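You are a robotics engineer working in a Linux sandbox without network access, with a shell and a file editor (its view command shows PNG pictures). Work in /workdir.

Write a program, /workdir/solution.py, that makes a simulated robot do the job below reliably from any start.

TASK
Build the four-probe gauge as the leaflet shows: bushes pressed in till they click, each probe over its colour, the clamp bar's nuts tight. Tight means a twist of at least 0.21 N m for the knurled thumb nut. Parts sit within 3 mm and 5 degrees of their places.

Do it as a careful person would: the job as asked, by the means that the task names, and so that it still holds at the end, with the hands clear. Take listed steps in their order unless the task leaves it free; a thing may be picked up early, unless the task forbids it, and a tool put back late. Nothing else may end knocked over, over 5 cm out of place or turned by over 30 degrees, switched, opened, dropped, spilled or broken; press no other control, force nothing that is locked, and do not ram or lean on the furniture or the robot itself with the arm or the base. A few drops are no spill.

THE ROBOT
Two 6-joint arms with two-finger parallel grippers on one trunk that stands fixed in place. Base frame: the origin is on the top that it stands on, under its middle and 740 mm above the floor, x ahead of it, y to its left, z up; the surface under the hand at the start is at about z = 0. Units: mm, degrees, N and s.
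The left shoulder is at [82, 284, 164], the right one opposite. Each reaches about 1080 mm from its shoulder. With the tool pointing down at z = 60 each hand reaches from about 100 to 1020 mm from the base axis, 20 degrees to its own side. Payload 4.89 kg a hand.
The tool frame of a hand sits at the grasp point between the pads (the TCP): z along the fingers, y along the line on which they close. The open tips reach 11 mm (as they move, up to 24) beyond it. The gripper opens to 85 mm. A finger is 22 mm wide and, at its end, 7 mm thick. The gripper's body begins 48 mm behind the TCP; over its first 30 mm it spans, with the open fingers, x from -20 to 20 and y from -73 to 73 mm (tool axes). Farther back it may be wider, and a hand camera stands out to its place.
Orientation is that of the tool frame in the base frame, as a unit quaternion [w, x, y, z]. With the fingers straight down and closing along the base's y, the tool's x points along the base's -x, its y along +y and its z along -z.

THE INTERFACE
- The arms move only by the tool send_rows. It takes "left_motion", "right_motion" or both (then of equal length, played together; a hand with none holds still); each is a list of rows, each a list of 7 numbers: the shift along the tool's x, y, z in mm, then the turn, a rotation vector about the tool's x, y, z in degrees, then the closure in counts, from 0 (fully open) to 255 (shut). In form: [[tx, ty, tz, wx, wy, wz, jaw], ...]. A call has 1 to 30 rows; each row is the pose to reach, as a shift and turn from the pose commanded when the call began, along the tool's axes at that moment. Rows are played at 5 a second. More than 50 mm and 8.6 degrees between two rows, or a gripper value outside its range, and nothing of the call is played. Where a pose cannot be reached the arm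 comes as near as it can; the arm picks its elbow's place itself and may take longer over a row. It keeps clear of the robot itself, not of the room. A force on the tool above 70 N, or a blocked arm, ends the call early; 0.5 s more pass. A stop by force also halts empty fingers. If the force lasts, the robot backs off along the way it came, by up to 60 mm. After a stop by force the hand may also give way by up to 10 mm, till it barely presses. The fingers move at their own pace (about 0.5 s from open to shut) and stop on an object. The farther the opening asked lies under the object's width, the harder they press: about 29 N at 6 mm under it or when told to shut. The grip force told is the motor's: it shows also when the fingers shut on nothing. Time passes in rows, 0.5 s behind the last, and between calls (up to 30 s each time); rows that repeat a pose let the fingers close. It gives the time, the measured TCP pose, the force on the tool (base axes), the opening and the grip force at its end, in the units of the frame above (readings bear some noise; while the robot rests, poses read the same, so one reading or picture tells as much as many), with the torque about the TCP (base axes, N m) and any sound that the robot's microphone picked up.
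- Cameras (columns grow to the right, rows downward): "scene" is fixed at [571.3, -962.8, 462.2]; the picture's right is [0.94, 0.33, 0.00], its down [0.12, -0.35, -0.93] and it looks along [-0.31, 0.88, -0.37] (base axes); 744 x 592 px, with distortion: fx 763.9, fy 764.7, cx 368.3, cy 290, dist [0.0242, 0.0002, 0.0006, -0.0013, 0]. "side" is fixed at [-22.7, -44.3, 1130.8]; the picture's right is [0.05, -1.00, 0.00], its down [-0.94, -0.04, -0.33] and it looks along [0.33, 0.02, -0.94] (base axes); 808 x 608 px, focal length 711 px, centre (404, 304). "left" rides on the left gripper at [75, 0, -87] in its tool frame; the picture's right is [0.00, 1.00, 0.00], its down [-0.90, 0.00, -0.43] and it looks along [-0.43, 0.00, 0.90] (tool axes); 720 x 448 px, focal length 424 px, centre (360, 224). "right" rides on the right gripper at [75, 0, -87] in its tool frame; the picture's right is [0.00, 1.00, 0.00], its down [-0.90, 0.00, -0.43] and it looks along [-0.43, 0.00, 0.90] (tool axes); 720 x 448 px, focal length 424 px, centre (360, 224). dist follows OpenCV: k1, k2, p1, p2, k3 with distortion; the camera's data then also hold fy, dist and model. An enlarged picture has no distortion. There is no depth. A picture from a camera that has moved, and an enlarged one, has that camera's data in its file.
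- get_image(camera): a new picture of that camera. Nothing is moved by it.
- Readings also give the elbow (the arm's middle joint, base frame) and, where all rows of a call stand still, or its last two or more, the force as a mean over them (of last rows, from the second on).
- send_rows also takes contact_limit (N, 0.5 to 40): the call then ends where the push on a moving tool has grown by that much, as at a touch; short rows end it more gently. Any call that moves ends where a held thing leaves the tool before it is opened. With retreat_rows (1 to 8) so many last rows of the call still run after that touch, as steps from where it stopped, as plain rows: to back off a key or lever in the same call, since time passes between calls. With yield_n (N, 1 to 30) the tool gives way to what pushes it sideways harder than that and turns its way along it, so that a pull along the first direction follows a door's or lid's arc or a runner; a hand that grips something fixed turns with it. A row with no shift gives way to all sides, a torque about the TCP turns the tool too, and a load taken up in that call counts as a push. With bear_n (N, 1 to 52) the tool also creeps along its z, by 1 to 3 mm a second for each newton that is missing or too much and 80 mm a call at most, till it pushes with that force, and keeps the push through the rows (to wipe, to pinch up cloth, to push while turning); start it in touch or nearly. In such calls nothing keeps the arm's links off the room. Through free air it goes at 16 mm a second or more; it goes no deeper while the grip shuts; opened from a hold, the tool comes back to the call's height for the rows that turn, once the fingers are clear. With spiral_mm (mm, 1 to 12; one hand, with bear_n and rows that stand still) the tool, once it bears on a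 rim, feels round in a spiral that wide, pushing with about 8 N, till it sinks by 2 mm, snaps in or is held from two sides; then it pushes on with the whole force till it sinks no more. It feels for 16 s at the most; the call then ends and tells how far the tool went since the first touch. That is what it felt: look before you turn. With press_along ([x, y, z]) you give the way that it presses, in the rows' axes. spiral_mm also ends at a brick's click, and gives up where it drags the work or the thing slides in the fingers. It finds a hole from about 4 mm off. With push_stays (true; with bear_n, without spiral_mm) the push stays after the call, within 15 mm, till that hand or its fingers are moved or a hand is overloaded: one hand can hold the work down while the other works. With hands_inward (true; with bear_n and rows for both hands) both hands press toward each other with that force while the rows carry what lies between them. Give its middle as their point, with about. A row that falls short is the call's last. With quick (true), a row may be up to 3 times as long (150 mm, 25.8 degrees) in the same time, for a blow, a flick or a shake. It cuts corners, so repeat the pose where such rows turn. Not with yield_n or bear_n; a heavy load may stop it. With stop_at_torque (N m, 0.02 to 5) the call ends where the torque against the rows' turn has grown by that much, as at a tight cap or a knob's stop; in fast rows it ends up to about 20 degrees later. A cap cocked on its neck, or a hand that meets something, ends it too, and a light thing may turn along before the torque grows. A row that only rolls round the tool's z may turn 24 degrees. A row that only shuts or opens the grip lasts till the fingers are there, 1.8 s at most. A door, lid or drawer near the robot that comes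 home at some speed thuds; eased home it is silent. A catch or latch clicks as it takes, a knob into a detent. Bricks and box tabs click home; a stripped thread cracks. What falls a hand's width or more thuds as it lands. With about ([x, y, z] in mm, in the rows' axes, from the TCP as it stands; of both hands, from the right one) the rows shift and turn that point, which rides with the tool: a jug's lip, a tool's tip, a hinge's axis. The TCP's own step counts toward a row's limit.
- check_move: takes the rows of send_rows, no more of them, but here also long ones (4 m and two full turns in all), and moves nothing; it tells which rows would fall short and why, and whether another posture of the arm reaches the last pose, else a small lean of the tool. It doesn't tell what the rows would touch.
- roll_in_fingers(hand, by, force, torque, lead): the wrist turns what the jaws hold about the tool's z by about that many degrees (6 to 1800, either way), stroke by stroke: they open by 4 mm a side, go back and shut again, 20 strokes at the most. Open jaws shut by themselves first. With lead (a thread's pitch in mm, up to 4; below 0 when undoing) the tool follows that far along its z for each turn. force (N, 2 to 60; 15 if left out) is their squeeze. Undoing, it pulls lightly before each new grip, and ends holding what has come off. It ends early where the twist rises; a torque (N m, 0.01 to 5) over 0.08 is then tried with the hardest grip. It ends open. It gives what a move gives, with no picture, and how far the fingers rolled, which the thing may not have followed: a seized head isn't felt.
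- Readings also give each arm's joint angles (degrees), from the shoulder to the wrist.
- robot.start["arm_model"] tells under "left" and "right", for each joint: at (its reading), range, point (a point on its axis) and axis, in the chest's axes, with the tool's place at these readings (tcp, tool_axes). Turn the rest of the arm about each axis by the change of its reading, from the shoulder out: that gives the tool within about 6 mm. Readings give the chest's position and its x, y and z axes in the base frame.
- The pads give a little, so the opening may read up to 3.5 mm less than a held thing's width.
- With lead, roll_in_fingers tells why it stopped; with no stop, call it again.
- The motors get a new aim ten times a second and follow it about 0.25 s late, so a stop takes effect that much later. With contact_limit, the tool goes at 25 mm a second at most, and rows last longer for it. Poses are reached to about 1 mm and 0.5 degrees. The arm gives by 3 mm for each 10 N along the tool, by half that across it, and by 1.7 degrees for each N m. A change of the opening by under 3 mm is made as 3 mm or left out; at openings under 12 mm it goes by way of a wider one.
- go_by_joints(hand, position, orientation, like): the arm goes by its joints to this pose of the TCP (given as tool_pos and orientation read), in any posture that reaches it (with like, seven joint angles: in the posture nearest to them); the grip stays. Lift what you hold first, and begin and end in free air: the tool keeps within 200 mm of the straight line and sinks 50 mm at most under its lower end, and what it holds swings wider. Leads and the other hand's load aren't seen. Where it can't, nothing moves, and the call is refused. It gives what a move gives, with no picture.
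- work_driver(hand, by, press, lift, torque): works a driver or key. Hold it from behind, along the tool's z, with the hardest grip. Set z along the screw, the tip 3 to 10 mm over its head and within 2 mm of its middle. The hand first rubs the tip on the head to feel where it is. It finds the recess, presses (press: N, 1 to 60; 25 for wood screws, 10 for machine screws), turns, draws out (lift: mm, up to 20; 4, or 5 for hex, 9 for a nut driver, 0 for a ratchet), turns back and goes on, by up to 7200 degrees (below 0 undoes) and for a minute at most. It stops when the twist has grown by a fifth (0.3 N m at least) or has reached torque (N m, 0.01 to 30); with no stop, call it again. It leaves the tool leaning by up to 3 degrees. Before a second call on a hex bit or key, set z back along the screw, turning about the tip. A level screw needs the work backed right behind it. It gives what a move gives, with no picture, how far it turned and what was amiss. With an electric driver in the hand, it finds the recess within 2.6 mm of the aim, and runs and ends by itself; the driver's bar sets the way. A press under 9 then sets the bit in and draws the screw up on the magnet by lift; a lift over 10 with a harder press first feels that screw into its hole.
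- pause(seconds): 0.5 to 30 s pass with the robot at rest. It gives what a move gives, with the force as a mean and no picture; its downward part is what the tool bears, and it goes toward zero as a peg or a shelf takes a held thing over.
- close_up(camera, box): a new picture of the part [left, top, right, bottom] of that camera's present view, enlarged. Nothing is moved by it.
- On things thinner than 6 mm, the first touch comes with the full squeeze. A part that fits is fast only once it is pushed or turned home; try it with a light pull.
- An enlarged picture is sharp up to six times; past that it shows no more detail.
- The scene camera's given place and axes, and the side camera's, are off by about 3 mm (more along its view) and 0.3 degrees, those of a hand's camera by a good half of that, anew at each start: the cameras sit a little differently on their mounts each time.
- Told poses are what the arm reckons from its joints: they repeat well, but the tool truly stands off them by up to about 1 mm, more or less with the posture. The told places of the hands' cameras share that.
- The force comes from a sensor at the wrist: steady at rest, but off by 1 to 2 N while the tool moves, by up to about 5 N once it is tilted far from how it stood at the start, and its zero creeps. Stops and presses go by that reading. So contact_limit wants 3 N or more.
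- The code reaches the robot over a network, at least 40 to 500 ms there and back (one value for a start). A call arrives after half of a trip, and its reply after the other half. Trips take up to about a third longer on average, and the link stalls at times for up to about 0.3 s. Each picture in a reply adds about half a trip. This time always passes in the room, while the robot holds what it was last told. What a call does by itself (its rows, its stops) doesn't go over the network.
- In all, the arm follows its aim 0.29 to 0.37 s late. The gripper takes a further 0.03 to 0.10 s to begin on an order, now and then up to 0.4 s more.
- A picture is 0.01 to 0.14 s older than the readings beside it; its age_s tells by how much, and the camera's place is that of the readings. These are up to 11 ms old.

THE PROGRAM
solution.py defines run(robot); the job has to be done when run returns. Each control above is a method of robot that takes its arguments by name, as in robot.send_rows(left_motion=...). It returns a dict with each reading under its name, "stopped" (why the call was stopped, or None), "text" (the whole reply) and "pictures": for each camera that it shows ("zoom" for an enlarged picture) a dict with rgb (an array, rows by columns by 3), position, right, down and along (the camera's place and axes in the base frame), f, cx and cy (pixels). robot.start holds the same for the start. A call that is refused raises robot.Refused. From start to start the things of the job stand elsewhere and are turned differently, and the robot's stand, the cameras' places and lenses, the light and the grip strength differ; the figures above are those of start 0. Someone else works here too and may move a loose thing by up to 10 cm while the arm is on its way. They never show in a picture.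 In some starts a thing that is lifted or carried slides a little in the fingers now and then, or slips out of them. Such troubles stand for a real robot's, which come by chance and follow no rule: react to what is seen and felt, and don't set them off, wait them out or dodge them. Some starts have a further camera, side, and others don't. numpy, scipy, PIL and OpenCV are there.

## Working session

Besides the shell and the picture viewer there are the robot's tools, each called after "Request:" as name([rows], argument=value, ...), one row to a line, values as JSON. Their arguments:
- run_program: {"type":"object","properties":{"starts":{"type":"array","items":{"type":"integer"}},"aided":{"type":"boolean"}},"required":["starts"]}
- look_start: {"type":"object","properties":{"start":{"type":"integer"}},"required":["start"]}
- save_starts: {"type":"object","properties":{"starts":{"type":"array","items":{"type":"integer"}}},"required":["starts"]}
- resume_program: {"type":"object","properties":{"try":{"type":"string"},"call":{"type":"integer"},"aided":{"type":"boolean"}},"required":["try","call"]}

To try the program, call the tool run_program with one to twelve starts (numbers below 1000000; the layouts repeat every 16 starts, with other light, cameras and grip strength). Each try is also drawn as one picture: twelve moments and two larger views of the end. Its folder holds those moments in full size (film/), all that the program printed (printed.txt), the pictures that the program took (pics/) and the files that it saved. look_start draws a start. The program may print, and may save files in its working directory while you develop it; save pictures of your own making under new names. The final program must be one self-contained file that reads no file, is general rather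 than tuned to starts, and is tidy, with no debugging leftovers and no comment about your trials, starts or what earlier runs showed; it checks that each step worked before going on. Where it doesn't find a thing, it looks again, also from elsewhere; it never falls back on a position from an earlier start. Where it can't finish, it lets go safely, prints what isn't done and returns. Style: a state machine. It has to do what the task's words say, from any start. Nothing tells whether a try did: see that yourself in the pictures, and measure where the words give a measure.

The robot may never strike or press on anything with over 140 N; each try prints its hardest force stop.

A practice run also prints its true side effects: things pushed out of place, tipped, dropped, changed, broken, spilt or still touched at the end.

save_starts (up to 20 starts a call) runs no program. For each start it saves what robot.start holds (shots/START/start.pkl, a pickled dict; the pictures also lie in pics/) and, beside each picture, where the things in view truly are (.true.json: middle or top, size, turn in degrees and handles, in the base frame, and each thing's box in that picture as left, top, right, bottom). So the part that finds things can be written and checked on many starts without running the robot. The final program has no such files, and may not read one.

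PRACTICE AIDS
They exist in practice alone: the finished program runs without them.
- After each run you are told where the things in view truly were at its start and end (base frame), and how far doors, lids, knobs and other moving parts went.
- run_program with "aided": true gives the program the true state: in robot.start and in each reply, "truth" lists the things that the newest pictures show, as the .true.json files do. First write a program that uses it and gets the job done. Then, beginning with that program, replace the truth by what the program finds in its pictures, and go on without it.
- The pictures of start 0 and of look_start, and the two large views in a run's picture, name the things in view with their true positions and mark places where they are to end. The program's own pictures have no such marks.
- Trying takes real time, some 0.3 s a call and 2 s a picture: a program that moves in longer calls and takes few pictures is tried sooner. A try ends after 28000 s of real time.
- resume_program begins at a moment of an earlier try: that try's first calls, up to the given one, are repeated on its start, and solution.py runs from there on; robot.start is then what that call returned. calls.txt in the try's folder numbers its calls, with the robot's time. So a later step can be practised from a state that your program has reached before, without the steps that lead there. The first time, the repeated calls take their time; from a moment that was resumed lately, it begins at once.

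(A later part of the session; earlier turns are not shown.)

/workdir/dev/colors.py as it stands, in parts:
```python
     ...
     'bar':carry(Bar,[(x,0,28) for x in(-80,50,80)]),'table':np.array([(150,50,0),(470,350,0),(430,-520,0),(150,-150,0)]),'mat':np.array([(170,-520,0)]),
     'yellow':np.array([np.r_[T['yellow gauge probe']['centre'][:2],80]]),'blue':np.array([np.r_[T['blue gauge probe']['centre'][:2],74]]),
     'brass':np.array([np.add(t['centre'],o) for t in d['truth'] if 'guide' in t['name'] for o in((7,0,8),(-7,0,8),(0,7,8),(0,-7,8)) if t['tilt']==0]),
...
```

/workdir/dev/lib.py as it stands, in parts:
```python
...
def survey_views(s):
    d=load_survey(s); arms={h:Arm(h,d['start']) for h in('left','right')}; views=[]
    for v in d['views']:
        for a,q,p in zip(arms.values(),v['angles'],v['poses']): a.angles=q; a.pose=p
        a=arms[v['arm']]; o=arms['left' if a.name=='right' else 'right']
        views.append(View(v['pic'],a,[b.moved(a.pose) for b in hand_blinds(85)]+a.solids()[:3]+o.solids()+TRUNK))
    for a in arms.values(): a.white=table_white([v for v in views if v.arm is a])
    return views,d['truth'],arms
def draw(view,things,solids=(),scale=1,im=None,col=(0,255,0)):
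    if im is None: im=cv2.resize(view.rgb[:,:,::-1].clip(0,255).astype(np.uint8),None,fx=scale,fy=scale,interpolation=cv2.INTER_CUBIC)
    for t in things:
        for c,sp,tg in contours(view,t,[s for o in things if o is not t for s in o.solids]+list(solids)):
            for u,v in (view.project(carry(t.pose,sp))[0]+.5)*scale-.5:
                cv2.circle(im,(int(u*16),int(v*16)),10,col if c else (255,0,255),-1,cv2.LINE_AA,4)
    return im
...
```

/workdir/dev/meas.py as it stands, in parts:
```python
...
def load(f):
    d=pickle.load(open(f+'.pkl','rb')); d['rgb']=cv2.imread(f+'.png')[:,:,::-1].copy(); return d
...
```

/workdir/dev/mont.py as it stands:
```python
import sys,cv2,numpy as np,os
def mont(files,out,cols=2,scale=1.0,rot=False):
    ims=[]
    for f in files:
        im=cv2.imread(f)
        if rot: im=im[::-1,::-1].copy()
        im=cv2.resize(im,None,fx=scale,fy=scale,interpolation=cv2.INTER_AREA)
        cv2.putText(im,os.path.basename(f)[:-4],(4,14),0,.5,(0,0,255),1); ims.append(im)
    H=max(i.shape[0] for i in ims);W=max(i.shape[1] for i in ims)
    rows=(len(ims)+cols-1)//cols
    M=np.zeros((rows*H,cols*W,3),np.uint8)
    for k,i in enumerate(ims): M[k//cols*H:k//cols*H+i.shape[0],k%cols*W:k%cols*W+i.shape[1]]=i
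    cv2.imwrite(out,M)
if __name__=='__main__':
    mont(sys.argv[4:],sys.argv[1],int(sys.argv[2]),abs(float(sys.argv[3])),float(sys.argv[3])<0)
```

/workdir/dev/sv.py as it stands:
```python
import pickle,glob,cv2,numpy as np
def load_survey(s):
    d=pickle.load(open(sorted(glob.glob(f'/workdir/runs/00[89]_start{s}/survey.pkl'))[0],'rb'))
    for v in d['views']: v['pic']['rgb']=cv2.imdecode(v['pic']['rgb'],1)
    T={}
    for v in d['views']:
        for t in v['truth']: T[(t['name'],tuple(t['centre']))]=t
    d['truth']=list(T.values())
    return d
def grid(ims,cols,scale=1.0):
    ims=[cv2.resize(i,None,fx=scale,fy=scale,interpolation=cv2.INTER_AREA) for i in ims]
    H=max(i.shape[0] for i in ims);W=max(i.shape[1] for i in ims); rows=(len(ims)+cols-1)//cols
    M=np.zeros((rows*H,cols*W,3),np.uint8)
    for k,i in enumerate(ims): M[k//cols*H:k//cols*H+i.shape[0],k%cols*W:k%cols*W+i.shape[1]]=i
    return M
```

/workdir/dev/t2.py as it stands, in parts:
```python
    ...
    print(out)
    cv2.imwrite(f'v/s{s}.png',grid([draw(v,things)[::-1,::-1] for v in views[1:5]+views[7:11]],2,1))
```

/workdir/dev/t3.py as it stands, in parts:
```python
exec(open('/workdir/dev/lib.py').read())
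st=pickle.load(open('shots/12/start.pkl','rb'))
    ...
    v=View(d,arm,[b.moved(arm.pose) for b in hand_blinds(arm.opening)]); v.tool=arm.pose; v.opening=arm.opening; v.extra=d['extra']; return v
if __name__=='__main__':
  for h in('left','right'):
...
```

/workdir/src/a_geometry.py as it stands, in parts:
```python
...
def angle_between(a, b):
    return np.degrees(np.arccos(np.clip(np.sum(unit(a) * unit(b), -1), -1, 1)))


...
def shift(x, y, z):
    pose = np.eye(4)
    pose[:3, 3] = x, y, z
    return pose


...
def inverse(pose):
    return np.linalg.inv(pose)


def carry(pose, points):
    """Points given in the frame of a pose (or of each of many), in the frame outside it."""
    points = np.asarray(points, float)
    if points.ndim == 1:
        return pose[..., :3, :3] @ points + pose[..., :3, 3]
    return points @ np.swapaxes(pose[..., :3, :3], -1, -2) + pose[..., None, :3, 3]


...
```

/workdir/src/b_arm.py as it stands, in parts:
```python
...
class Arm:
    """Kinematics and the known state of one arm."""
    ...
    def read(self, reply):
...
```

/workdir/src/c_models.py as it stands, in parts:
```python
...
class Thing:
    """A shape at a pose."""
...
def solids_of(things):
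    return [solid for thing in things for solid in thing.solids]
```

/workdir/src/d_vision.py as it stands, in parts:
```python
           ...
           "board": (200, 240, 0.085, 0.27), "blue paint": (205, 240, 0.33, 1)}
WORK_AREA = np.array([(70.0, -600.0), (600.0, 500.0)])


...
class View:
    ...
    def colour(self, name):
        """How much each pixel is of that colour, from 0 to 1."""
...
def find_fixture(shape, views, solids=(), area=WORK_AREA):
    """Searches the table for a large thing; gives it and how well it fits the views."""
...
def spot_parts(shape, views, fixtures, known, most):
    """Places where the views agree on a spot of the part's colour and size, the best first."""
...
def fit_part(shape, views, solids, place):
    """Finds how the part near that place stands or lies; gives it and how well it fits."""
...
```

View /workdir/v/s0.png

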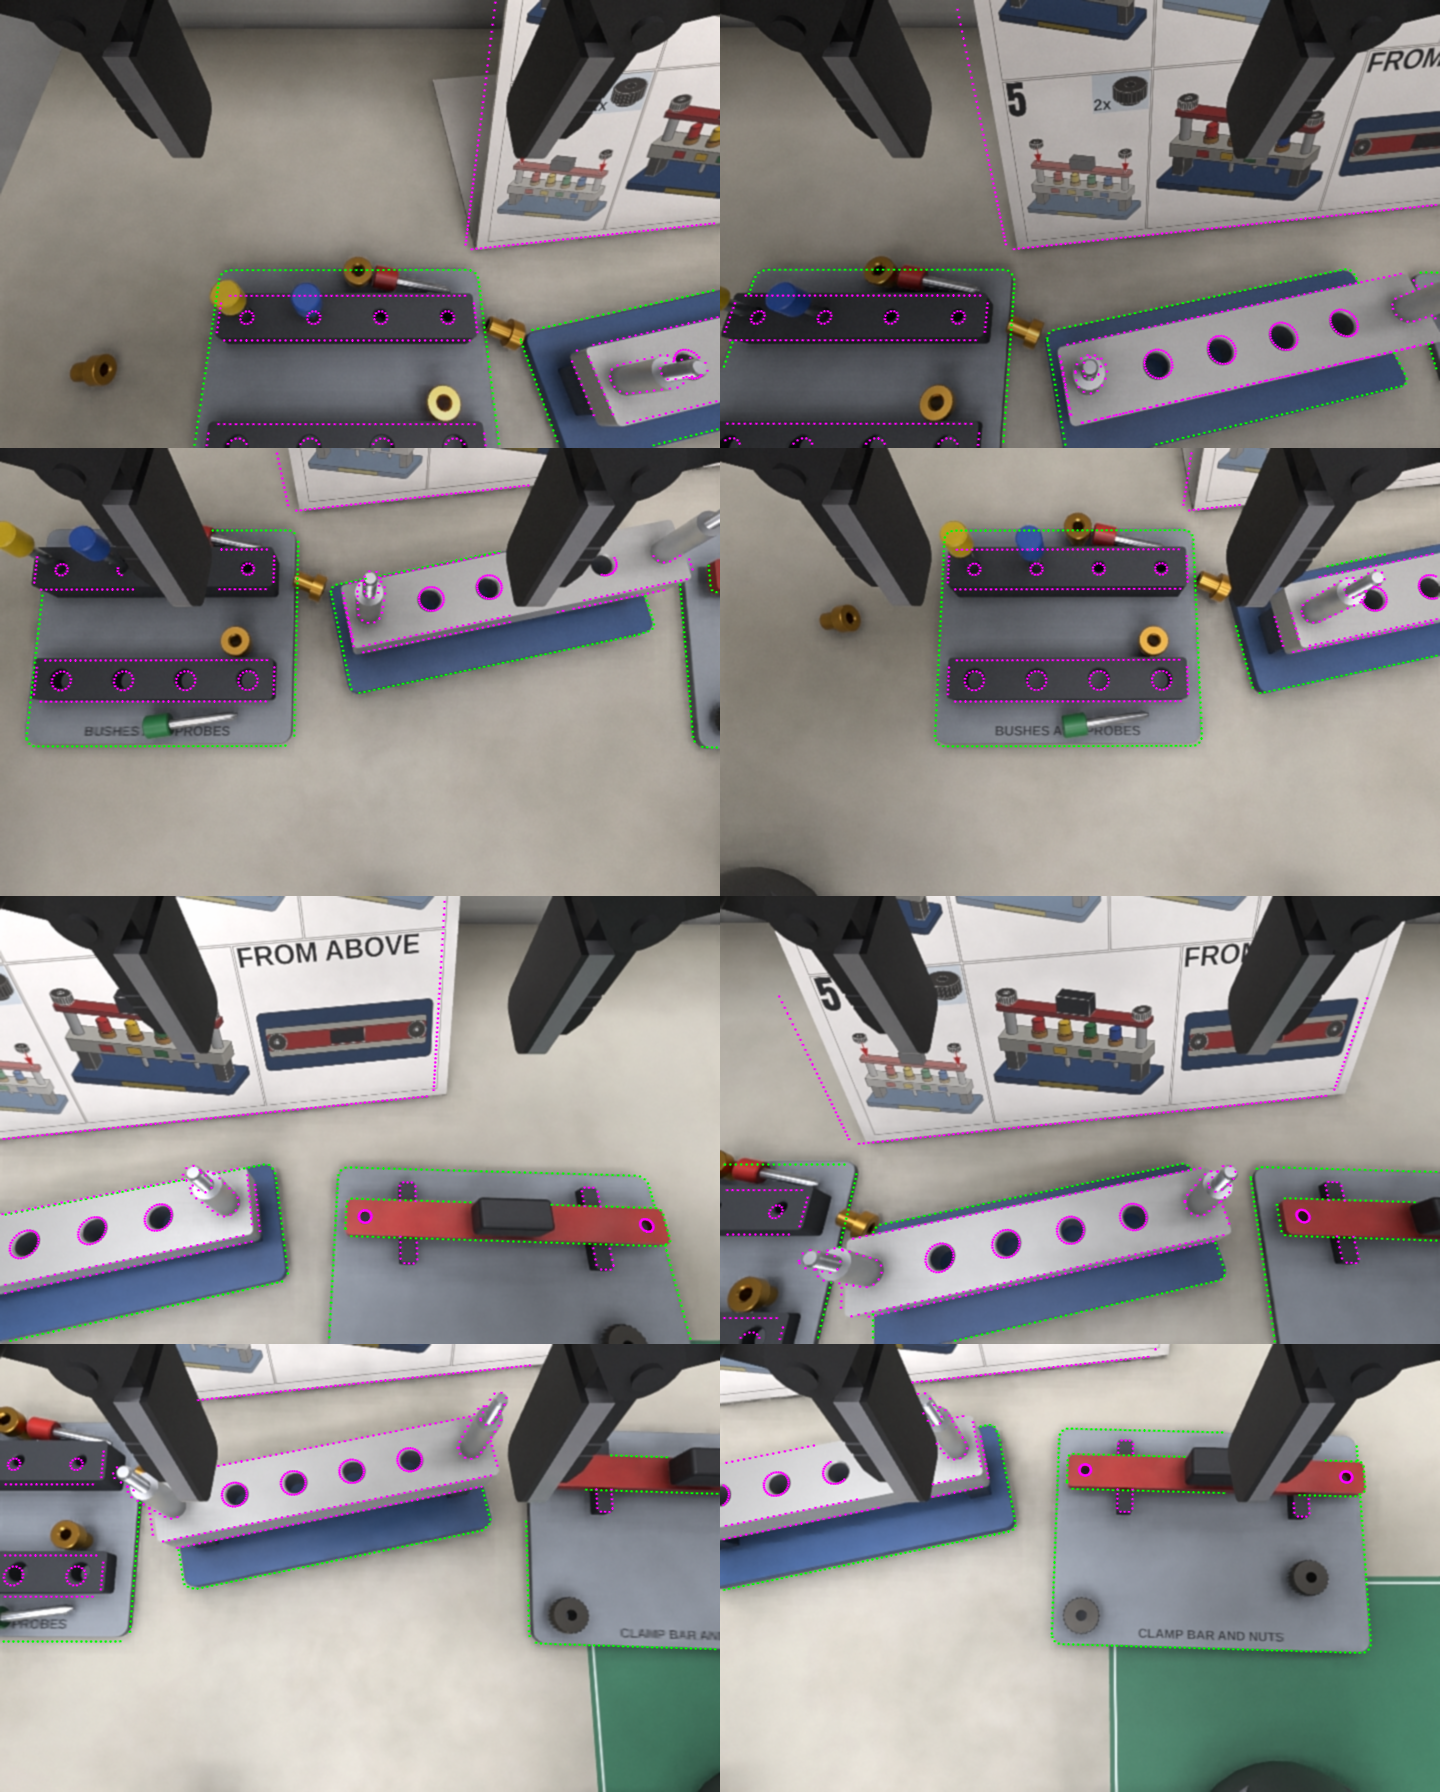

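View /workdir/v/s6.png

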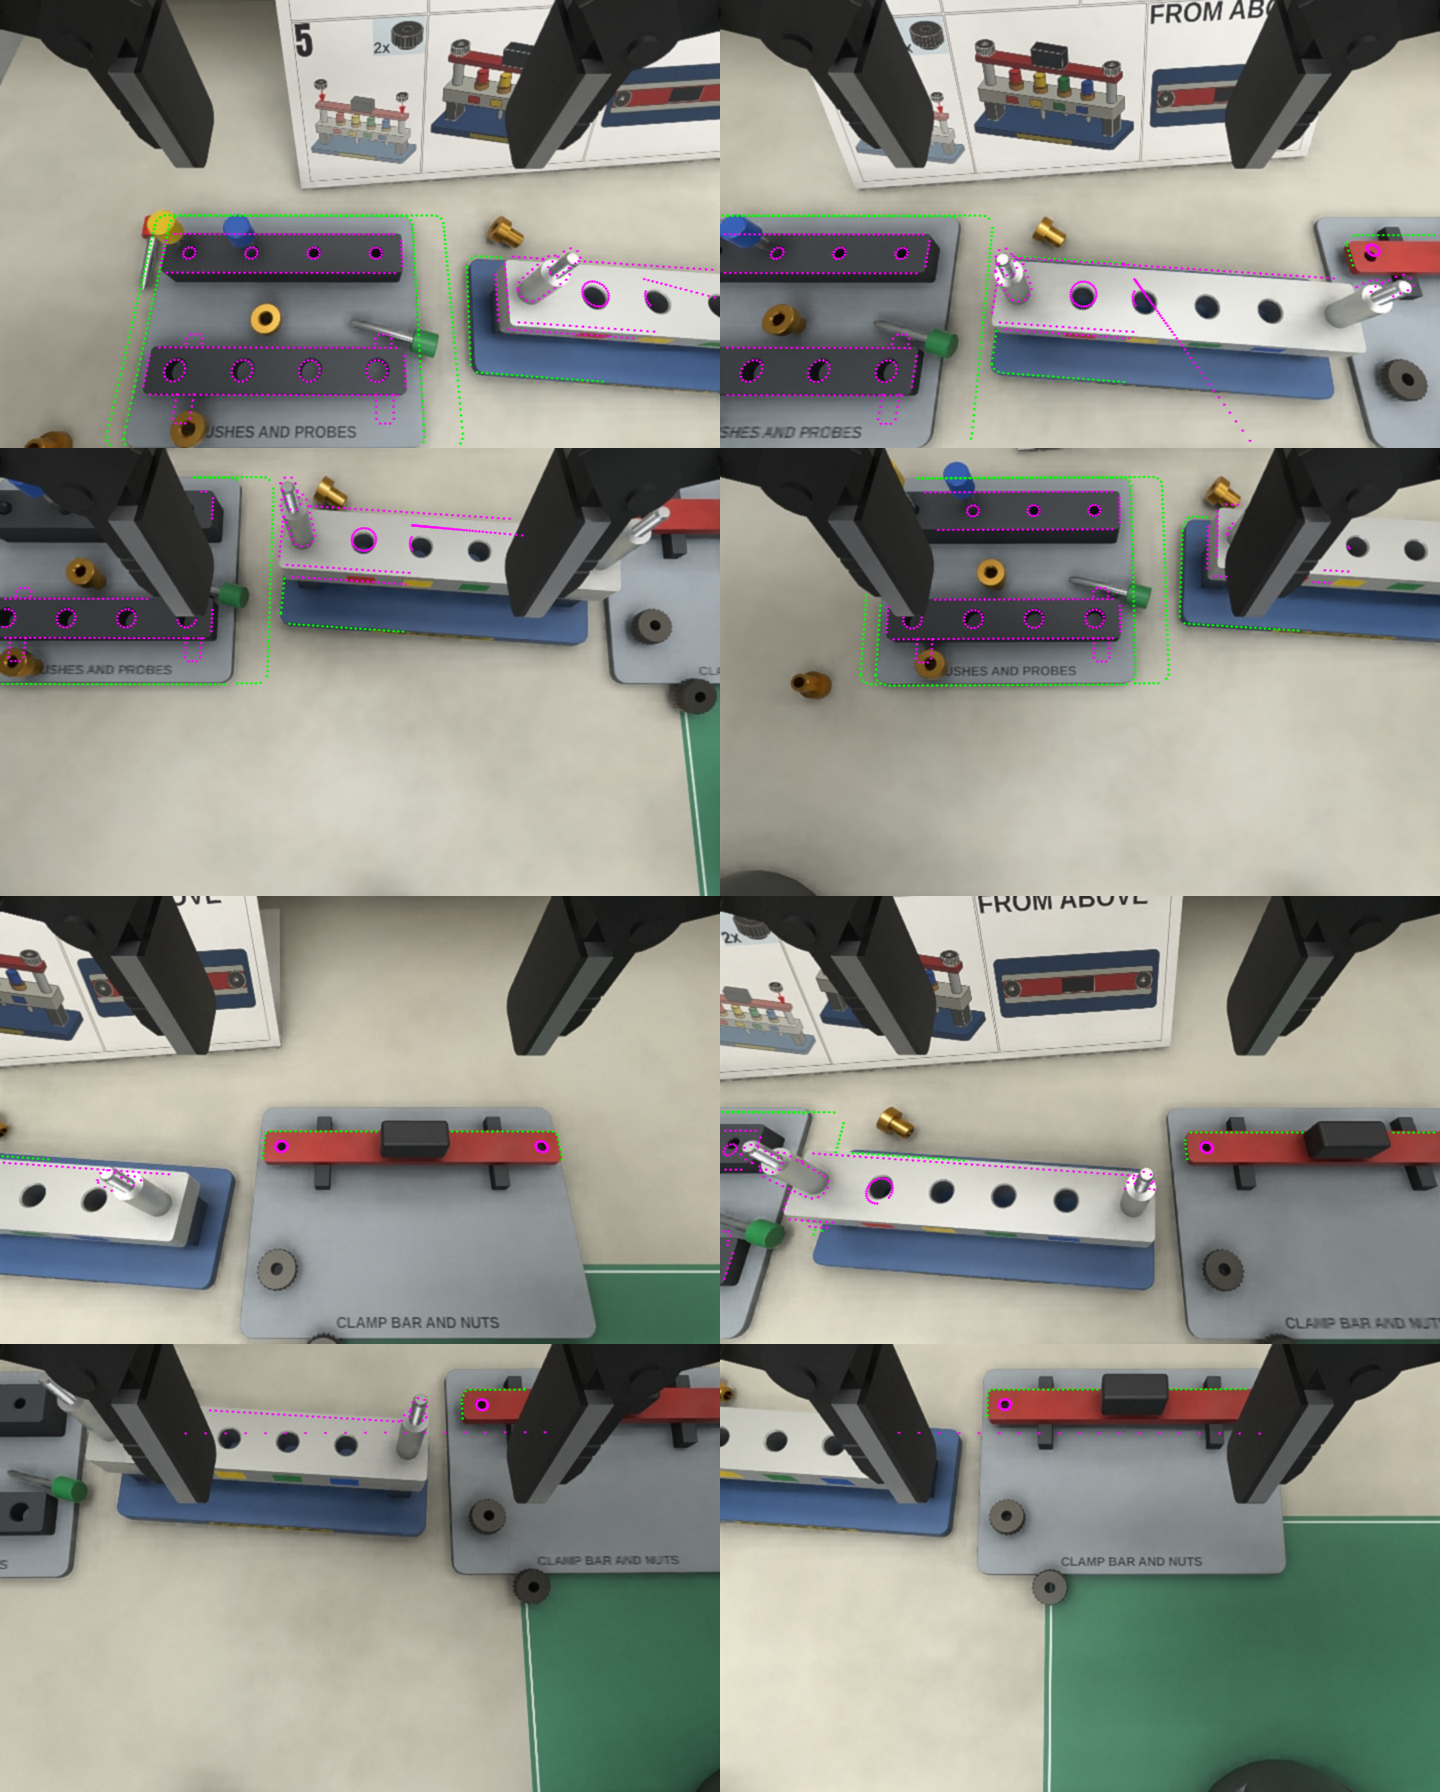

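```bash
cd /workdir; python3 - <<'E'
exec(open('/workdir/dev/sv.py').read())
for s in range(16):
    d=load_survey(s); T={t['name']:t for t in d['truth']}
    f=lambda n:(tuple(int(x) for x in T[n]['centre'][:2]),int(T[n]['yaw']))
    print(s,'fr',f('gauge frame'),'leaf',f('leaflet'),'bb',f('bush board'),'cb',f('clamp bar board'),'bar',f('red clamp bar'))
E
```

```text
0 fr ((336, -85), 102) leaf ((545, -126), -83) bb ((318, 179), -90) cb ((310, -373), -92) bar ((355, -374), -92)
1 fr ((293, -88), -112) leaf ((570, -63), -86) bb ((318, 179), -90) cb ((316, -389), -99) bar ((360, -396), -99)
2 fr ((253, -75), 98) leaf ((555, -72), -95) bb ((318, 179), -90) cb ((321, -374), -87) bar ((366, -371), -87)
3 fr ((314, -46), 161) leaf ((571, -70), -93) bb ((291, 187), -88) cb ((321, -388), -102) bar ((365, -398), -102)
4 fr ((214, -84), -26) leaf ((503, -110), -96) bb ((268, 179), -90) cb ((259, -400), -94) bar ((304, -403), -94)
5 fr ((271, -85), 8) leaf ((525, -75), -88) bb ((273, 182), -90) cb ((261, -328), -93) bar ((306, -330), -93)
6 fr ((363, -42), -94) leaf ((601, 22), -85) bb ((368, 229), -90) cb ((368, -311), -90) bar ((413, -311), -90)
7 fr ((326, -85), -115) leaf ((551, -187), -85) bb ((318, 179), -90) cb ((318, -361), -90) bar ((363, -361), -90)
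8 fr ((347, -24), -178) leaf ((603, -68), -94) bb ((368, 229), -90) cb ((354, -303), -89) bar ((399, -302), -89)
9 fr ((276, -29), -18) leaf ((564, -89), -88) bb ((318, 179), -90) cb ((308, -353), -88) bar ((353, -351), -88)
10 fr ((264, -2), -177) leaf ((571, -106), -94) bb ((313, 181), -85) cb ((316, -354), -85) bar ((361, -350), -85)
11 fr ((313, -71), -90) leaf ((539, -93), -88) bb ((318, 179), -90) cb ((298, -389), -85) bar ((342, -385), -85)
12 fr ((258, -31), -90) leaf ((527, -66), -90) bb ((268, 229), -90) cb ((271, -314), -92) bar ((316, -315), -92)
13 fr ((305, -53), -9) leaf ((582, -3), -89) bb ((310, 175), -89) cb ((325, -355), -85) bar ((370, -352), -85)
14 fr ((277, -75), 14) leaf ((562, -142), -96) bb ((318, 179), -90) cb ((313, -365), -96) bar ((358, -370), -96)
15 fr ((283, -142), 1) leaf ((559, -145), -86) bb ((318, 179), -90) cb ((309, -356), -99) bar ((354, -362), -99)
```

```bash
cd /workdir; python3 - <<'E'
import re
p='src/d_vision.py'; s=open(p).read()
s=s.replace("WORK_AREA = np.array([(70.0, -600.0), (600.0, 500.0)])","WORK_AREA = np.array([(70.0, -600.0), (600.0, 500.0)])\nBACK_OF_TABLE = np.array([(360.0, -600.0), (760.0, 500.0)])")
open(p,'w').write(s)
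E
cat > dev/t4.py <<'E'
exec(open('/workdir/dev/lib.py').read())
import os
def fixtures(s):
    views,truth,arms=survey_views(s); f=f'/tmp/fix{s}.pkl'
    shapes=(FRAME,BAR,BUSH_BOARD,BAR_BOARD,LEAFLET)
    if os.path.exists(f):
        P,M=pickle.load(open(f,'rb')); things=[Thing(a,b) for a,b in zip(shapes,P)]
        for h in M: arms[h].mount_error=M[h]
    else:
        things=[]
        for shape in shapes:
            th,q=find_fixture(shape,views,solids_of(things),BACK_OF_TABLE if shape is LEAFLET else WORK_AREA); things.append(th); print(round(q,2),end=' ')
        print()
        pickle.dump(([t.pose for t in things],{h:a.mount_error for h,a in arms.items()}),open(f,'wb'))
    return views,truth,arms,things
NAMES={'brass':'brass guide bush','black':'knurled thumb nut'}
def report(th,truth):
    sh=th.shape; c=carry(th.pose,np.array([0,0,(sh.tip+sh.top)/2])); name=NAMES.get(sh.colour,sh.colour+' gauge probe')
    t=min([t for t in truth if t['name']==name],key=lambda t:np.linalg.norm(c-t['centre']),default=None)
    if t is None: return 99,99
    tilt=angle_between(th.axis,Z); tt=t['tilt'] if sh.kind!='nut' else min(t['tilt'],180-t['tilt'])
    return np.linalg.norm(c-t['centre']),tilt-tt
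if __name__=='__main__':
  for s in map(int,sys.argv[1:]):
    views,truth,arms,things=fixtures(s); fx=solids_of(things); parts=[]; out=f'{s:2d} '; t0=time.time()
    for shape,n in [(p,1) for p in PROBES.values()]+[(BUSH,4),(NUT,2)]:
        res=[]
        for place in spot_parts(shape,views,fx,solids_of(parts),n+1):
            th,q=fit_part(shape,views,fx+solids_of(parts),place)
            if th: res.append((q,th))
        res.sort(key=lambda r:-r[0]); parts+=[th for q,th in res[:n]]
        out+=f'|{shape.colour[:3]}'
        for k,(q,th) in enumerate(res):
            d,a=report(th,truth); bad=(d>6 or abs(a)>15)
            out+=(f' {q:.2f}'+(f'!({d:.0f},{a:.0f})' if bad else '')) if k<n else f' [{q:.2f}{"" if bad else "*"}]'
        if len(res)<n: out+=' MISSING'
    print(out,f'{time.time()-t0:.0f}s',flush=True)
    cv2.imwrite(f'v/s{s}.png',grid([draw(v,parts,fx)[::-1,::-1] for v in views[0:2]+views[4:6]+views[6:8]+views[10:12]],2,1))
E
export OMP_NUM_THREADS=1 OPENBLAS_NUM_THREADS=1; (python3 dev/t4.py 0 1 2 3 4 5 6 7 > /tmp/a.txt 2>&1 &  python3 dev/t4.py 8 9 10 11 12 13 14 15 > /tmp/b.txt 2>&1; wait); cat /tmp/a.txt /tmp/b.txt
```

```text
0.74 0.9 0.43 0.64 0.94 
 0 |red 0.60 [0.24]|yel 0.78!(303,89) [0.69]|gre 0.70 [-0.16]|blu 0.80!(56,178)|bra 0.94 0.83 0.78 0.76 [0.49]|bla 0.82 0.80 [0.40] 13s
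0.76 0.88 0.64 0.61 0.03 
 1 |red 0.38!(435,-10) [0.37]|yel 0.74!(65,180) [0.70]|gre 0.65|blu 0.74!(58,178)|bra 0.81 0.77 0.55 0.49!(79,165) [0.47*]|bla 0.56 0.54 [0.20] 17s
0.81 0.91 0.66 0.66 0.95 
 2 |red 0.72 [0.13]|yel 0.76!(303,90) [0.73]|gre 0.58!(6,12) [-0.27]|blu 0.73!(53,179)|bra 0.92 0.87 0.84 0.81 [-0.09]|bla 0.84 0.79 [0.27] 14s
0.71 0.9 0.61 0.57 0.95 
 3 |red 0.57!(29,11) [0.23]|yel 0.79!(62,179) [0.70]|gre 0.66!(39,91) [-0.27]|blu 0.63!(55,178)|bra 0.95 0.73 0.65 0.59 [0.43]|bla 0.82 0.65 [0.25] 13s
0.71 0.93 0.63 0.66 0.51 
 4 |red 0.26!(497,14) [0.24]|yel 0.82!(63,179) [0.62]|gre 0.53 [-0.17]|blu 0.68!(56,179) [-0.20]|bra 0.82 0.80 0.80 0.69!(263,137) [0.60*]|bla 0.66 0.62!(3,-35) [0.04] 17s
0.69 0.91 0.6 0.64 0.94 
 5 |red 0.79 [0.13]|yel 0.81!(63,180) [0.75]|gre 0.51!(7,8) [-0.23]|blu 0.58!(54,179)|bra 0.93 0.78 0.68 0.46 [-0.15]|bla 0.22!(319,9) 0.04!(253,47) [-0.07] 16s
0.74 0.86 0.61 0.71 0.82 
 6 |red 0.42!(8,-5) [0.21]|yel 0.77!(60,178) [-0.14]|gre 0.64 [-0.15]|blu 0.80!(54,177)|bra 0.92 0.85 0.77 0.61 [0.53]|bla 0.67 0.62 [0.14] 10s
0.63 0.91 0.56 0.56 0.89 
 7 |red 0.79!(30,92) [0.25]|yel 0.75!(303,85) [0.74]|gre 0.50 [-0.28]|blu 0.76!(52,178) [-0.31]|bra 0.86 0.83 0.61 0.57!(85,9) [0.37]|bla 0.66 0.57 [0.35] 15s
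0.48 0.93 0.62 0.75 0.89 
 8 |red 0.79!(6,19) [0.30]|yel 0.81!(60,178)|gre 0.65!(38,96) [-0.21]|blu 0.80!(55,176) [0.12]|bra 0.87 0.82 0.56!(6,93) 0.50!(85,163) [0.45]|bla 0.85!(9,1) 0.79!(9,2) [0.43] 16s
0.63 0.9 0.59 0.61 0.92 
 9 |red 0.70!(7,-12) [0.19]|yel 0.66!(60,178) [0.64]|gre 0.47 [-0.27]|blu 0.63!(53,177) [0.38]|bra 0.77 0.70 0.61 0.60 [0.50]|bla 0.84 0.48 [0.24] 18s
0.67 0.9 0.54 0.69 0.78 
10 |red 0.69!(44,12) [0.26]|yel 0.77!(59,178) [0.72]|gre 0.44 [-0.27]|blu 0.67!(52,178)|bra 0.85 0.78 0.76 0.65 [0.52]|bla 0.80!(6,6) 0.62 [0.15] 12s
0.76 0.88 0.51 0.67 0.74 
11 |red 0.74!(32,93) [0.14]|yel 0.68!(304,87) [0.66]|gre 0.58!(36,90) [-0.15]|blu 0.73!(53,177) [-0.14]|bra 0.86 0.83 0.71 0.60 [0.46]|bla 0.82 0.41!(3,45) [-0.04] 12s
0.81 0.91 0.67 0.64 0.94 
12 |red 0.69 [0.19]|yel 0.71!(58,178) [0.29]|gre 0.58 [-0.29]|blu 0.62!(52,178)|bra 0.91 0.83 0.81 0.68 [0.44]|bla 0.60 0.59 [0.29] 12s
0.71 0.87 0.69 0.66 0.96 
13 |red 0.80 [0.21]|yel 0.76!(303,86) [0.74]|gre 0.74!(35,89) [-0.01]|blu 0.68!(54,177) [-0.26]|bra 0.90 0.87 0.83 0.70 [0.46]|bla 0.77 0.75 [0.29] 11s
0.69 0.87 0.57 0.6 0.94 
14 |red 0.79 [0.11]|yel 0.64!(260,161) [0.63]|gre 0.49 [-0.14]|blu 0.67!(53,177) [0.15]|bra 0.88 0.83 0.82 0.67 [0.53]|bla 0.70 0.58 [0.24] 11s
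0.66 0.9 0.6 0.66 0.95 
15 |red 0.67 [0.24]|yel 0.70!(63,179) [0.69]|gre 0.68 [-0.21]|blu 0.67!(56,178)|bra 0.85 0.83 0.66 0.63 [0.50]|bla 0.82 0.60 [0.25] 12s
```

```bash
cd /workdir; python3 dev/mont.py v/m.png 2 1 shots/0/pics/000_scene.png shots/0/pics/000_side.png 2>&1 | tail -1; ls shots/0 shots/0/pics runs/008_start0 runs/008_start0/pics | head -70; df -h /workdir | tail -1; du -sh runs/008_start0; cat runs/008_start0/calls.txt | head -8
```

```text
runs/008_start0:
calls.txt
film
film.png
pics
printed.txt
solution.py
survey.pkl

runs/008_start0/pics:
000_left.json
000_left.png
000_right.json
000_right.png
000_scene.json
000_scene.png
000_side.json
000_side.png
007_left.json
007_left.png
009_left.json
009_left.png
012_left.json
012_left.png
014_left.json
014_left.png
017_left.json
017_left.png
019_left.json
019_left.png
023_right.json
023_right.png
025_right.json
025_right.png
028_right.json
028_right.png
030_right.json
030_right.png
033_right.json
033_right.png
035_right.json
035_right.png

shots/0:
pics
start.pkl

shots/0/pics:
000_left.json
000_left.png
000_left.true.json
000_right.json
000_right.png
000_right.true.json
000_scene.json
000_scene.png
000_scene.true.json
000_side.json
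000_side.png
000_side.true.json
/dev/vda        252G  2.0G   80G   3% /
15M	runs/008_start0
1 2.6 s send_rows
2 5.1 s send_rows
3 8.4 s send_rows
4 10.3 s send_rows
5 10.6 s get_image
6 13.0 s send_rows
7 13.3 s get_image
8 15.8 s send_rows
```

View /workdir/v/m.png

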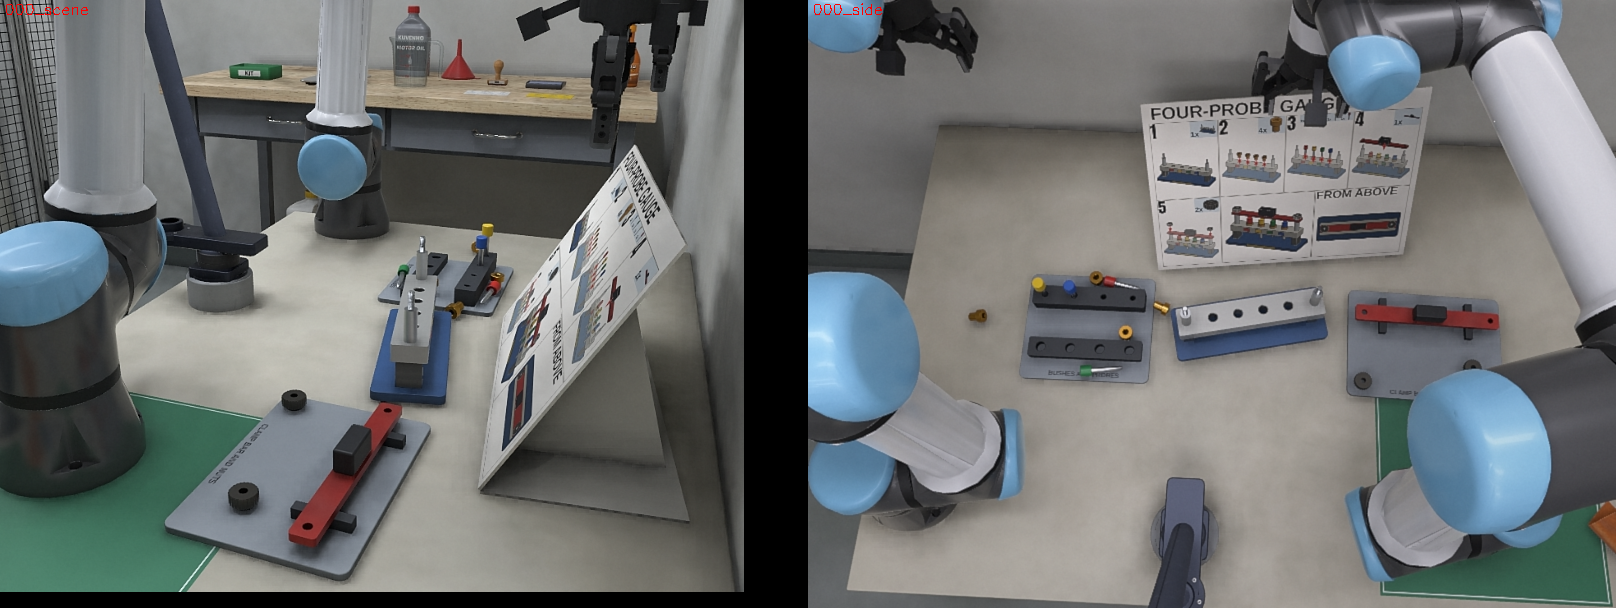

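```bash
cd /workdir; python3 - <<'E'
import json,glob
from collections import defaultdict
D=defaultdict(list)
for s in range(16):
    seen=set()
    for f in glob.glob(f'shots/{s}/pics/*.true.json'):
        j=json.load(open(f)); L=j if isinstance(j,list) else j.get('things',j)
        for t in L:
            n=t['name']
            if any(k in n for k in('probe','bush','nut','bar','frame','leaflet')) or n in seen: continue
            seen.add(n); D[n].append((s,[int(x) for x in t.get('centre',[0,0,0])],t.get('size')))
for n,v in D.items(): print(n,len(v),v[:4])
E
python3 dev/mont.py v/m.png 4 0.5 $(for s in 0 1 2 3 4 5 6 7 8 9 10 11 12 13 14 15; do ls shots/$s/pics/000_side.png 2>/dev/null; done)
```

```text
(no output)
```

View /workdir/v/m.png

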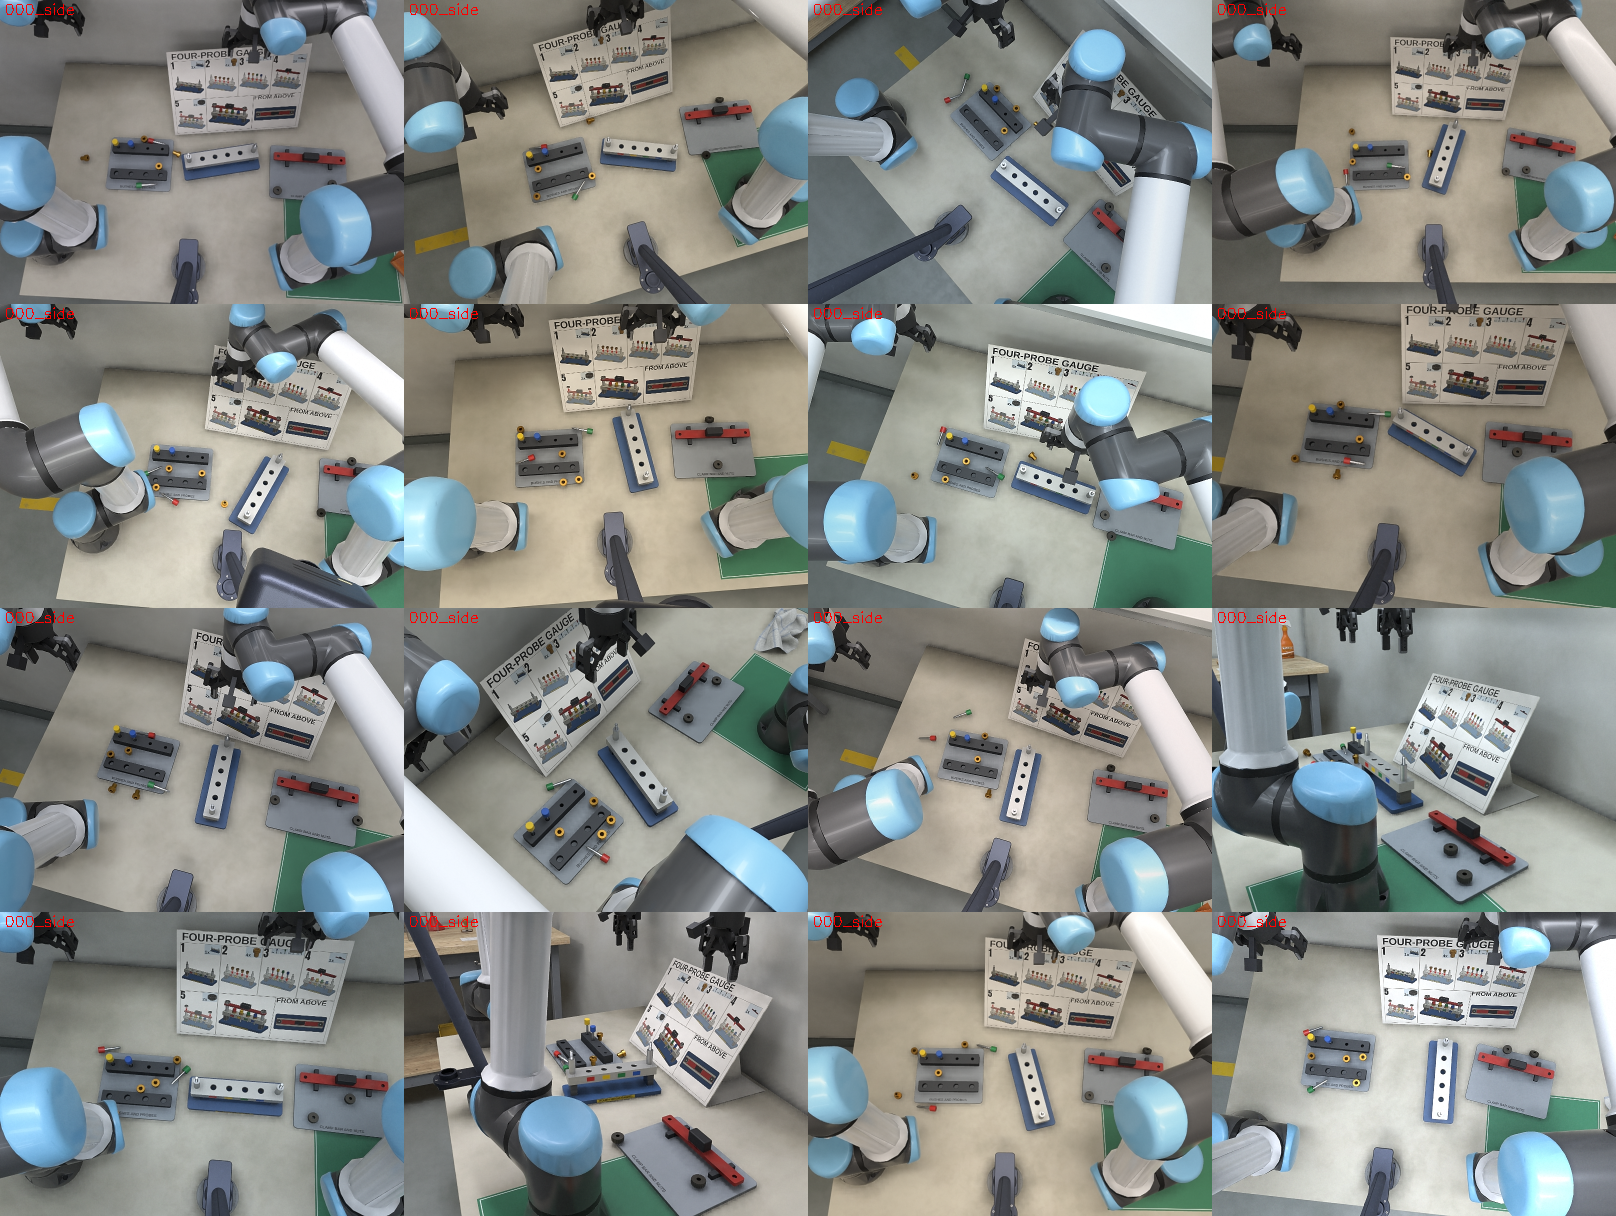

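Request:
save_starts(starts=[1001,1002,1003,1004,1005,1006,1007,1008,1009,1010,1011,1012])

```text
shots/1001: start.pkl, pics/000_scene.true.json, pics/000_right.true.json, pics/000_left.true.json, pics/000_side.true.json
shots/1002: start.pkl, pics/000_scene.true.json, pics/000_right.true.json, pics/000_left.true.json, pics/000_side.true.json
shots/1003: start.pkl, pics/000_scene.true.json, pics/000_right.true.json, pics/000_left.true.json, pics/000_side.true.json
shots/1004: start.pkl, pics/000_scene.true.json, pics/000_right.true.json, pics/000_left.true.json, pics/000_side.true.json
shots/1005: start.pkl, pics/000_scene.true.json, pics/000_right.true.json, pics/000_left.true.json, pics/000_side.true.json
shots/1006: start.pkl, pics/000_scene.true.json, pics/000_right.true.json, pics/000_left.true.json, pics/000_side.true.json
shots/1007: start.pkl, pics/000_scene.true.json, pics/000_right.true.json, pics/000_left.true.json, pics/000_side.true.json
shots/1008: start.pkl, pics/000_scene.true.json, pics/000_right.true.json, pics/000_left.true.json, pics/000_side.true.json
shots/1009: start.pkl, pics/000_scene.true.json, pics/000_right.true.json, pics/000_left.true.json, pics/000_side.true.json
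shots/1010: start.pkl, pics/000_scene.true.json, pics/000_right.true.json, pics/000_left.true.json, pics/000_side.true.json
shots/1011: start.pkl, pics/000_scene.true.json, pics/000_right.true.json, pics/000_left.true.json, pics/000_side.true.json
shots/1012: start.pkl, pics/000_scene.true.json, pics/000_right.true.json, pics/000_left.true.json, pics/000_side.true.json
```

```bash
cd /workdir; python3 - <<'E'
exec(open('/workdir/dev/lib.py').read())
for s in list(range(0,16,3))+list(range(1001,1013)):
    st=pickle.load(open(f'shots/{s}/start.pkl','rb')); o=f'{s} '
    for h in('left','right'):
        p=st['pictures'][h]; a=Arm(h,st); T=shift(*p['position']); T[:3,:3]=np.column_stack([p[k] for k in('right','down','along')])
        M=inverse(a.pose)@T; o+=f"{p['rgb'].shape[:2]} f{p['f']:.0f} {p['cx']:.0f},{p['cy']:.0f} {'DIST' if 'dist' in p else ''} {M[:3,3].round(1)} {M[:3,2]} | "
    print(o,np.round(st['chest position']),Arm('left',st).shoulder,np.round(st['left_tool_pos']),np.round(st['right_tool_pos']))
views,truth,arms=survey_views(5)
ims=[]
for k in (6,7,10,11):
    v=views[k]; ims+=[v.rgb[::-1,::-1,::-1].astype(np.uint8),cv2.cvtColor((v.colour('black')*255).astype(np.uint8),cv2.COLOR_GRAY2BGR)[::-1,::-1]]
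cv2.imwrite('v/m.png',grid(ims,2,0.8)); print([t for t in truth if 'nut' in t['name']],arms['right'].white)
E
```

```text
0 (448, 720) f424 360,224  [ 74.1  -0.2 -87.6] [-0.43  0.    0.9 ] | (448, 720) f424 360,224  [ 74.6  -0.5 -86.3] [-0.43  0.    0.9 ] |  [  0.   0. 164.] [ 60.  420.2 164.2] [597. 372. 315.] [ 543. -140.  321.]
3 (448, 720) f424 360,224  [ 75.4  -0.4 -87.4] [-0.43 -0.    0.9 ] | (448, 720) f424 360,224  [ 75.3   0.5 -87. ] [-0.43 -0.    0.9 ] |  [ -0.  -0. 164.] [ 60. 420. 164.] [547. 459. 293.] [553. -94. 288.]
6 (448, 720) f424 360,224  [ 75.4   1.1 -87.5] [-0.43 -0.    0.9 ] | (448, 720) f424 360,224  [ 74.1   0.5 -86.6] [-0.43 -0.    0.9 ] |  [ -0.  -0. 164.] [ 59.9 420.  163.9] [580. 430. 271.] [387. -36. 359.]
9 (448, 720) f424 360,224  [ 74.6  -0.5 -87.4] [-0.43 -0.    0.9 ] | (448, 720) f424 360,224  [ 74.9  -0.9 -86.7] [-0.43  0.    0.9 ] |  [  0.  -0. 164.] [ 60.1 419.9 164. ] [480. 291. 336.] [387. -39. 349.]
12 (448, 720) f424 360,224  [ 75.8  -0.9 -87.8] [-0.43  0.    0.9 ] | (448, 720) f424 360,224  [ 75.6  -0.1 -86.6] [-0.43  0.    0.9 ] |  [ -0.  -0. 164.] [ 59.8 419.9 164. ] [486. 427. 269.] [ 548. -116.  281.]
15 (448, 720) f424 360,224  [ 75.2  -0.8 -87.5] [-0.43 -0.    0.9 ] | (448, 720) f424 360,224  [ 75.9   0.3 -86.5] [-0.43 -0.    0.9 ] |  [  0.   0. 164.] [ 60.  420.1 163.9] [492. 270. 338.] [ 575. -203.  299.]
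1001 (448, 720) f424 360,224  [ 75.7  -0.7 -87.5] [-0.43  0.    0.9 ] | (448, 720) f424 360,224  [ 75.8   0.1 -86.6] [-0.43  0.    0.9 ] |  [  0.  -0. 164.] [ 60.1 419.8 164. ] [465. 408. 342.] [380. -80. 347.]
1002 (448, 720) f424 360,224  [ 75.4  -1.  -87.5] [-0.43  0.    0.9 ] | (448, 720) f424 360,224  [ 75.9   0.1 -86.5] [-0.43  0.    0.9 ] |  [  0.  -0. 164.] [ 60.1 419.9 164.1] [366. 471. 269.] [474. -16. 272.]
1003 (448, 720) f424 360,224  [ 74.7  -0.4 -87.4] [-0.43 -0.    0.9 ] | (448, 720) f424 360,224  [ 75.4  -0.8 -86.8] [-0.43 -0.    0.9 ] |  [ -0.   0. 164.] [ 59.9 420.  164. ] [536. 431. 278.] [474.  18. 277.]
1004 (448, 720) f424 360,224  [ 75.7   0.3 -87.7] [-0.43 -0.    0.9 ] | (448, 720) f424 360,224  [ 75.4   0.9 -86.3] [-0.43 -0.    0.9 ] |  [ -0.  -0. 164.] [ 59.9 419.9 163.9] [312. 231. 362.] [560. -37. 305.]
1005 (448, 720) f424 360,224  [ 75.8  -0.6 -87.4] [-0.43 -0.    0.9 ] | (448, 720) f424 360,224  [ 76.    0.1 -86.5] [-0.43 -0.    0.9 ] |  [ -0.   0. 164.] [ 59.6 420.1 164. ] [557. 400. 309.] [ 542. -144.  314.]
1006 (448, 720) f424 360,224  [ 75.5   0.5 -87.6] [-0.43 -0.    0.9 ] | (448, 720) f424 360,224  [ 74.6   0.8 -86.2] [-0.43 -0.    0.9 ] |  [ -0.   0. 164.] [ 60.  420.1 164.1] [412. 237. 346.] [380. -78. 373.]
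1007 (448, 720) f424 360,224  [ 75.3   0.7 -87.4] [-0.43  0.    0.9 ] | (448, 720) f424 360,224  [ 74.6   0.5 -86.7] [-0.43  0.    0.9 ] |  [ -0.  -0. 164.] [ 60.  419.9 164. ] [603. 400. 291.] [ 460. -117.  340.]
1008 (448, 720) f424 360,224  [ 74.9  -0.9 -87.5] [-0.43  0.    0.9 ] | (448, 720) f424 360,224  [ 75.5  -0.6 -86.7] [-0.43 -0.    0.9 ] |  [  0.  -0. 164.] [ 60.2 419.9 163.9] [434. 356. 340.] [554. -88. 305.]
1009 (448, 720) f424 360,224  [ 75.   -1.  -87.5] [-0.43  0.    0.9 ] | (448, 720) f424 360,224  [ 75.6  -0.4 -86.4] [-0.43  0.    0.9 ] |  [ -0.  -0. 164.] [ 59.9 419.9 163.9] [538. 403. 322.] [384. -59. 361.]
1010 (448, 720) f424 360,224  [ 75.8   0.5 -87.4] [-0.43  0.    0.9 ] | (448, 720) f424 360,224  [ 75.1   0.5 -87.1] [-0.43  0.    0.9 ] |  [  0.  -0. 164.] [ 60.2 419.8 164. ] [451. 333. 285.] [379. -84. 371.]
1011 (448, 720) f424 360,224  [ 75.7  -0.6 -87.3] [-0.43  0.    0.9 ] | (448, 720) f424 360,224  [ 75.9   0.2 -86.4] [-0.43  0.    0.9 ] |  [  0.   0. 164.] [ 60.  420.1 164. ] [450. 335. 328.] [559. -43. 272.]
1012 (448, 720) f424 360,224  [ 75.7  -0.5 -87.8] [-0.43 -0.    0.9 ] | (448, 720) f424 360,224  [ 76.    0.1 -86.3] [-0.43  0.    0.9 ] |  [ -0.   0. 164.] [ 60.  420.1 164.1] [362. 308. 346.] [561. -27. 348.]
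[{'name': 'knurled thumb nut', 'centre': [358.0, -333.0, 12.0], 'size': [28.0, 28.0, 15.0], 'yaw': 22.0, 'tilt': 42, 'foot_top_z': [-6.0, 29.0]}, {'name': 'knurled thumb nut', 'centre': [207.0, -333.0, 16.0], 'size': [28.0, 28.0, 15.0], 'yaw': 58.0, 'tilt': 0, 'foot_top_z': [8.0, 23.0]}] [212.87 190.38 163.35]
```

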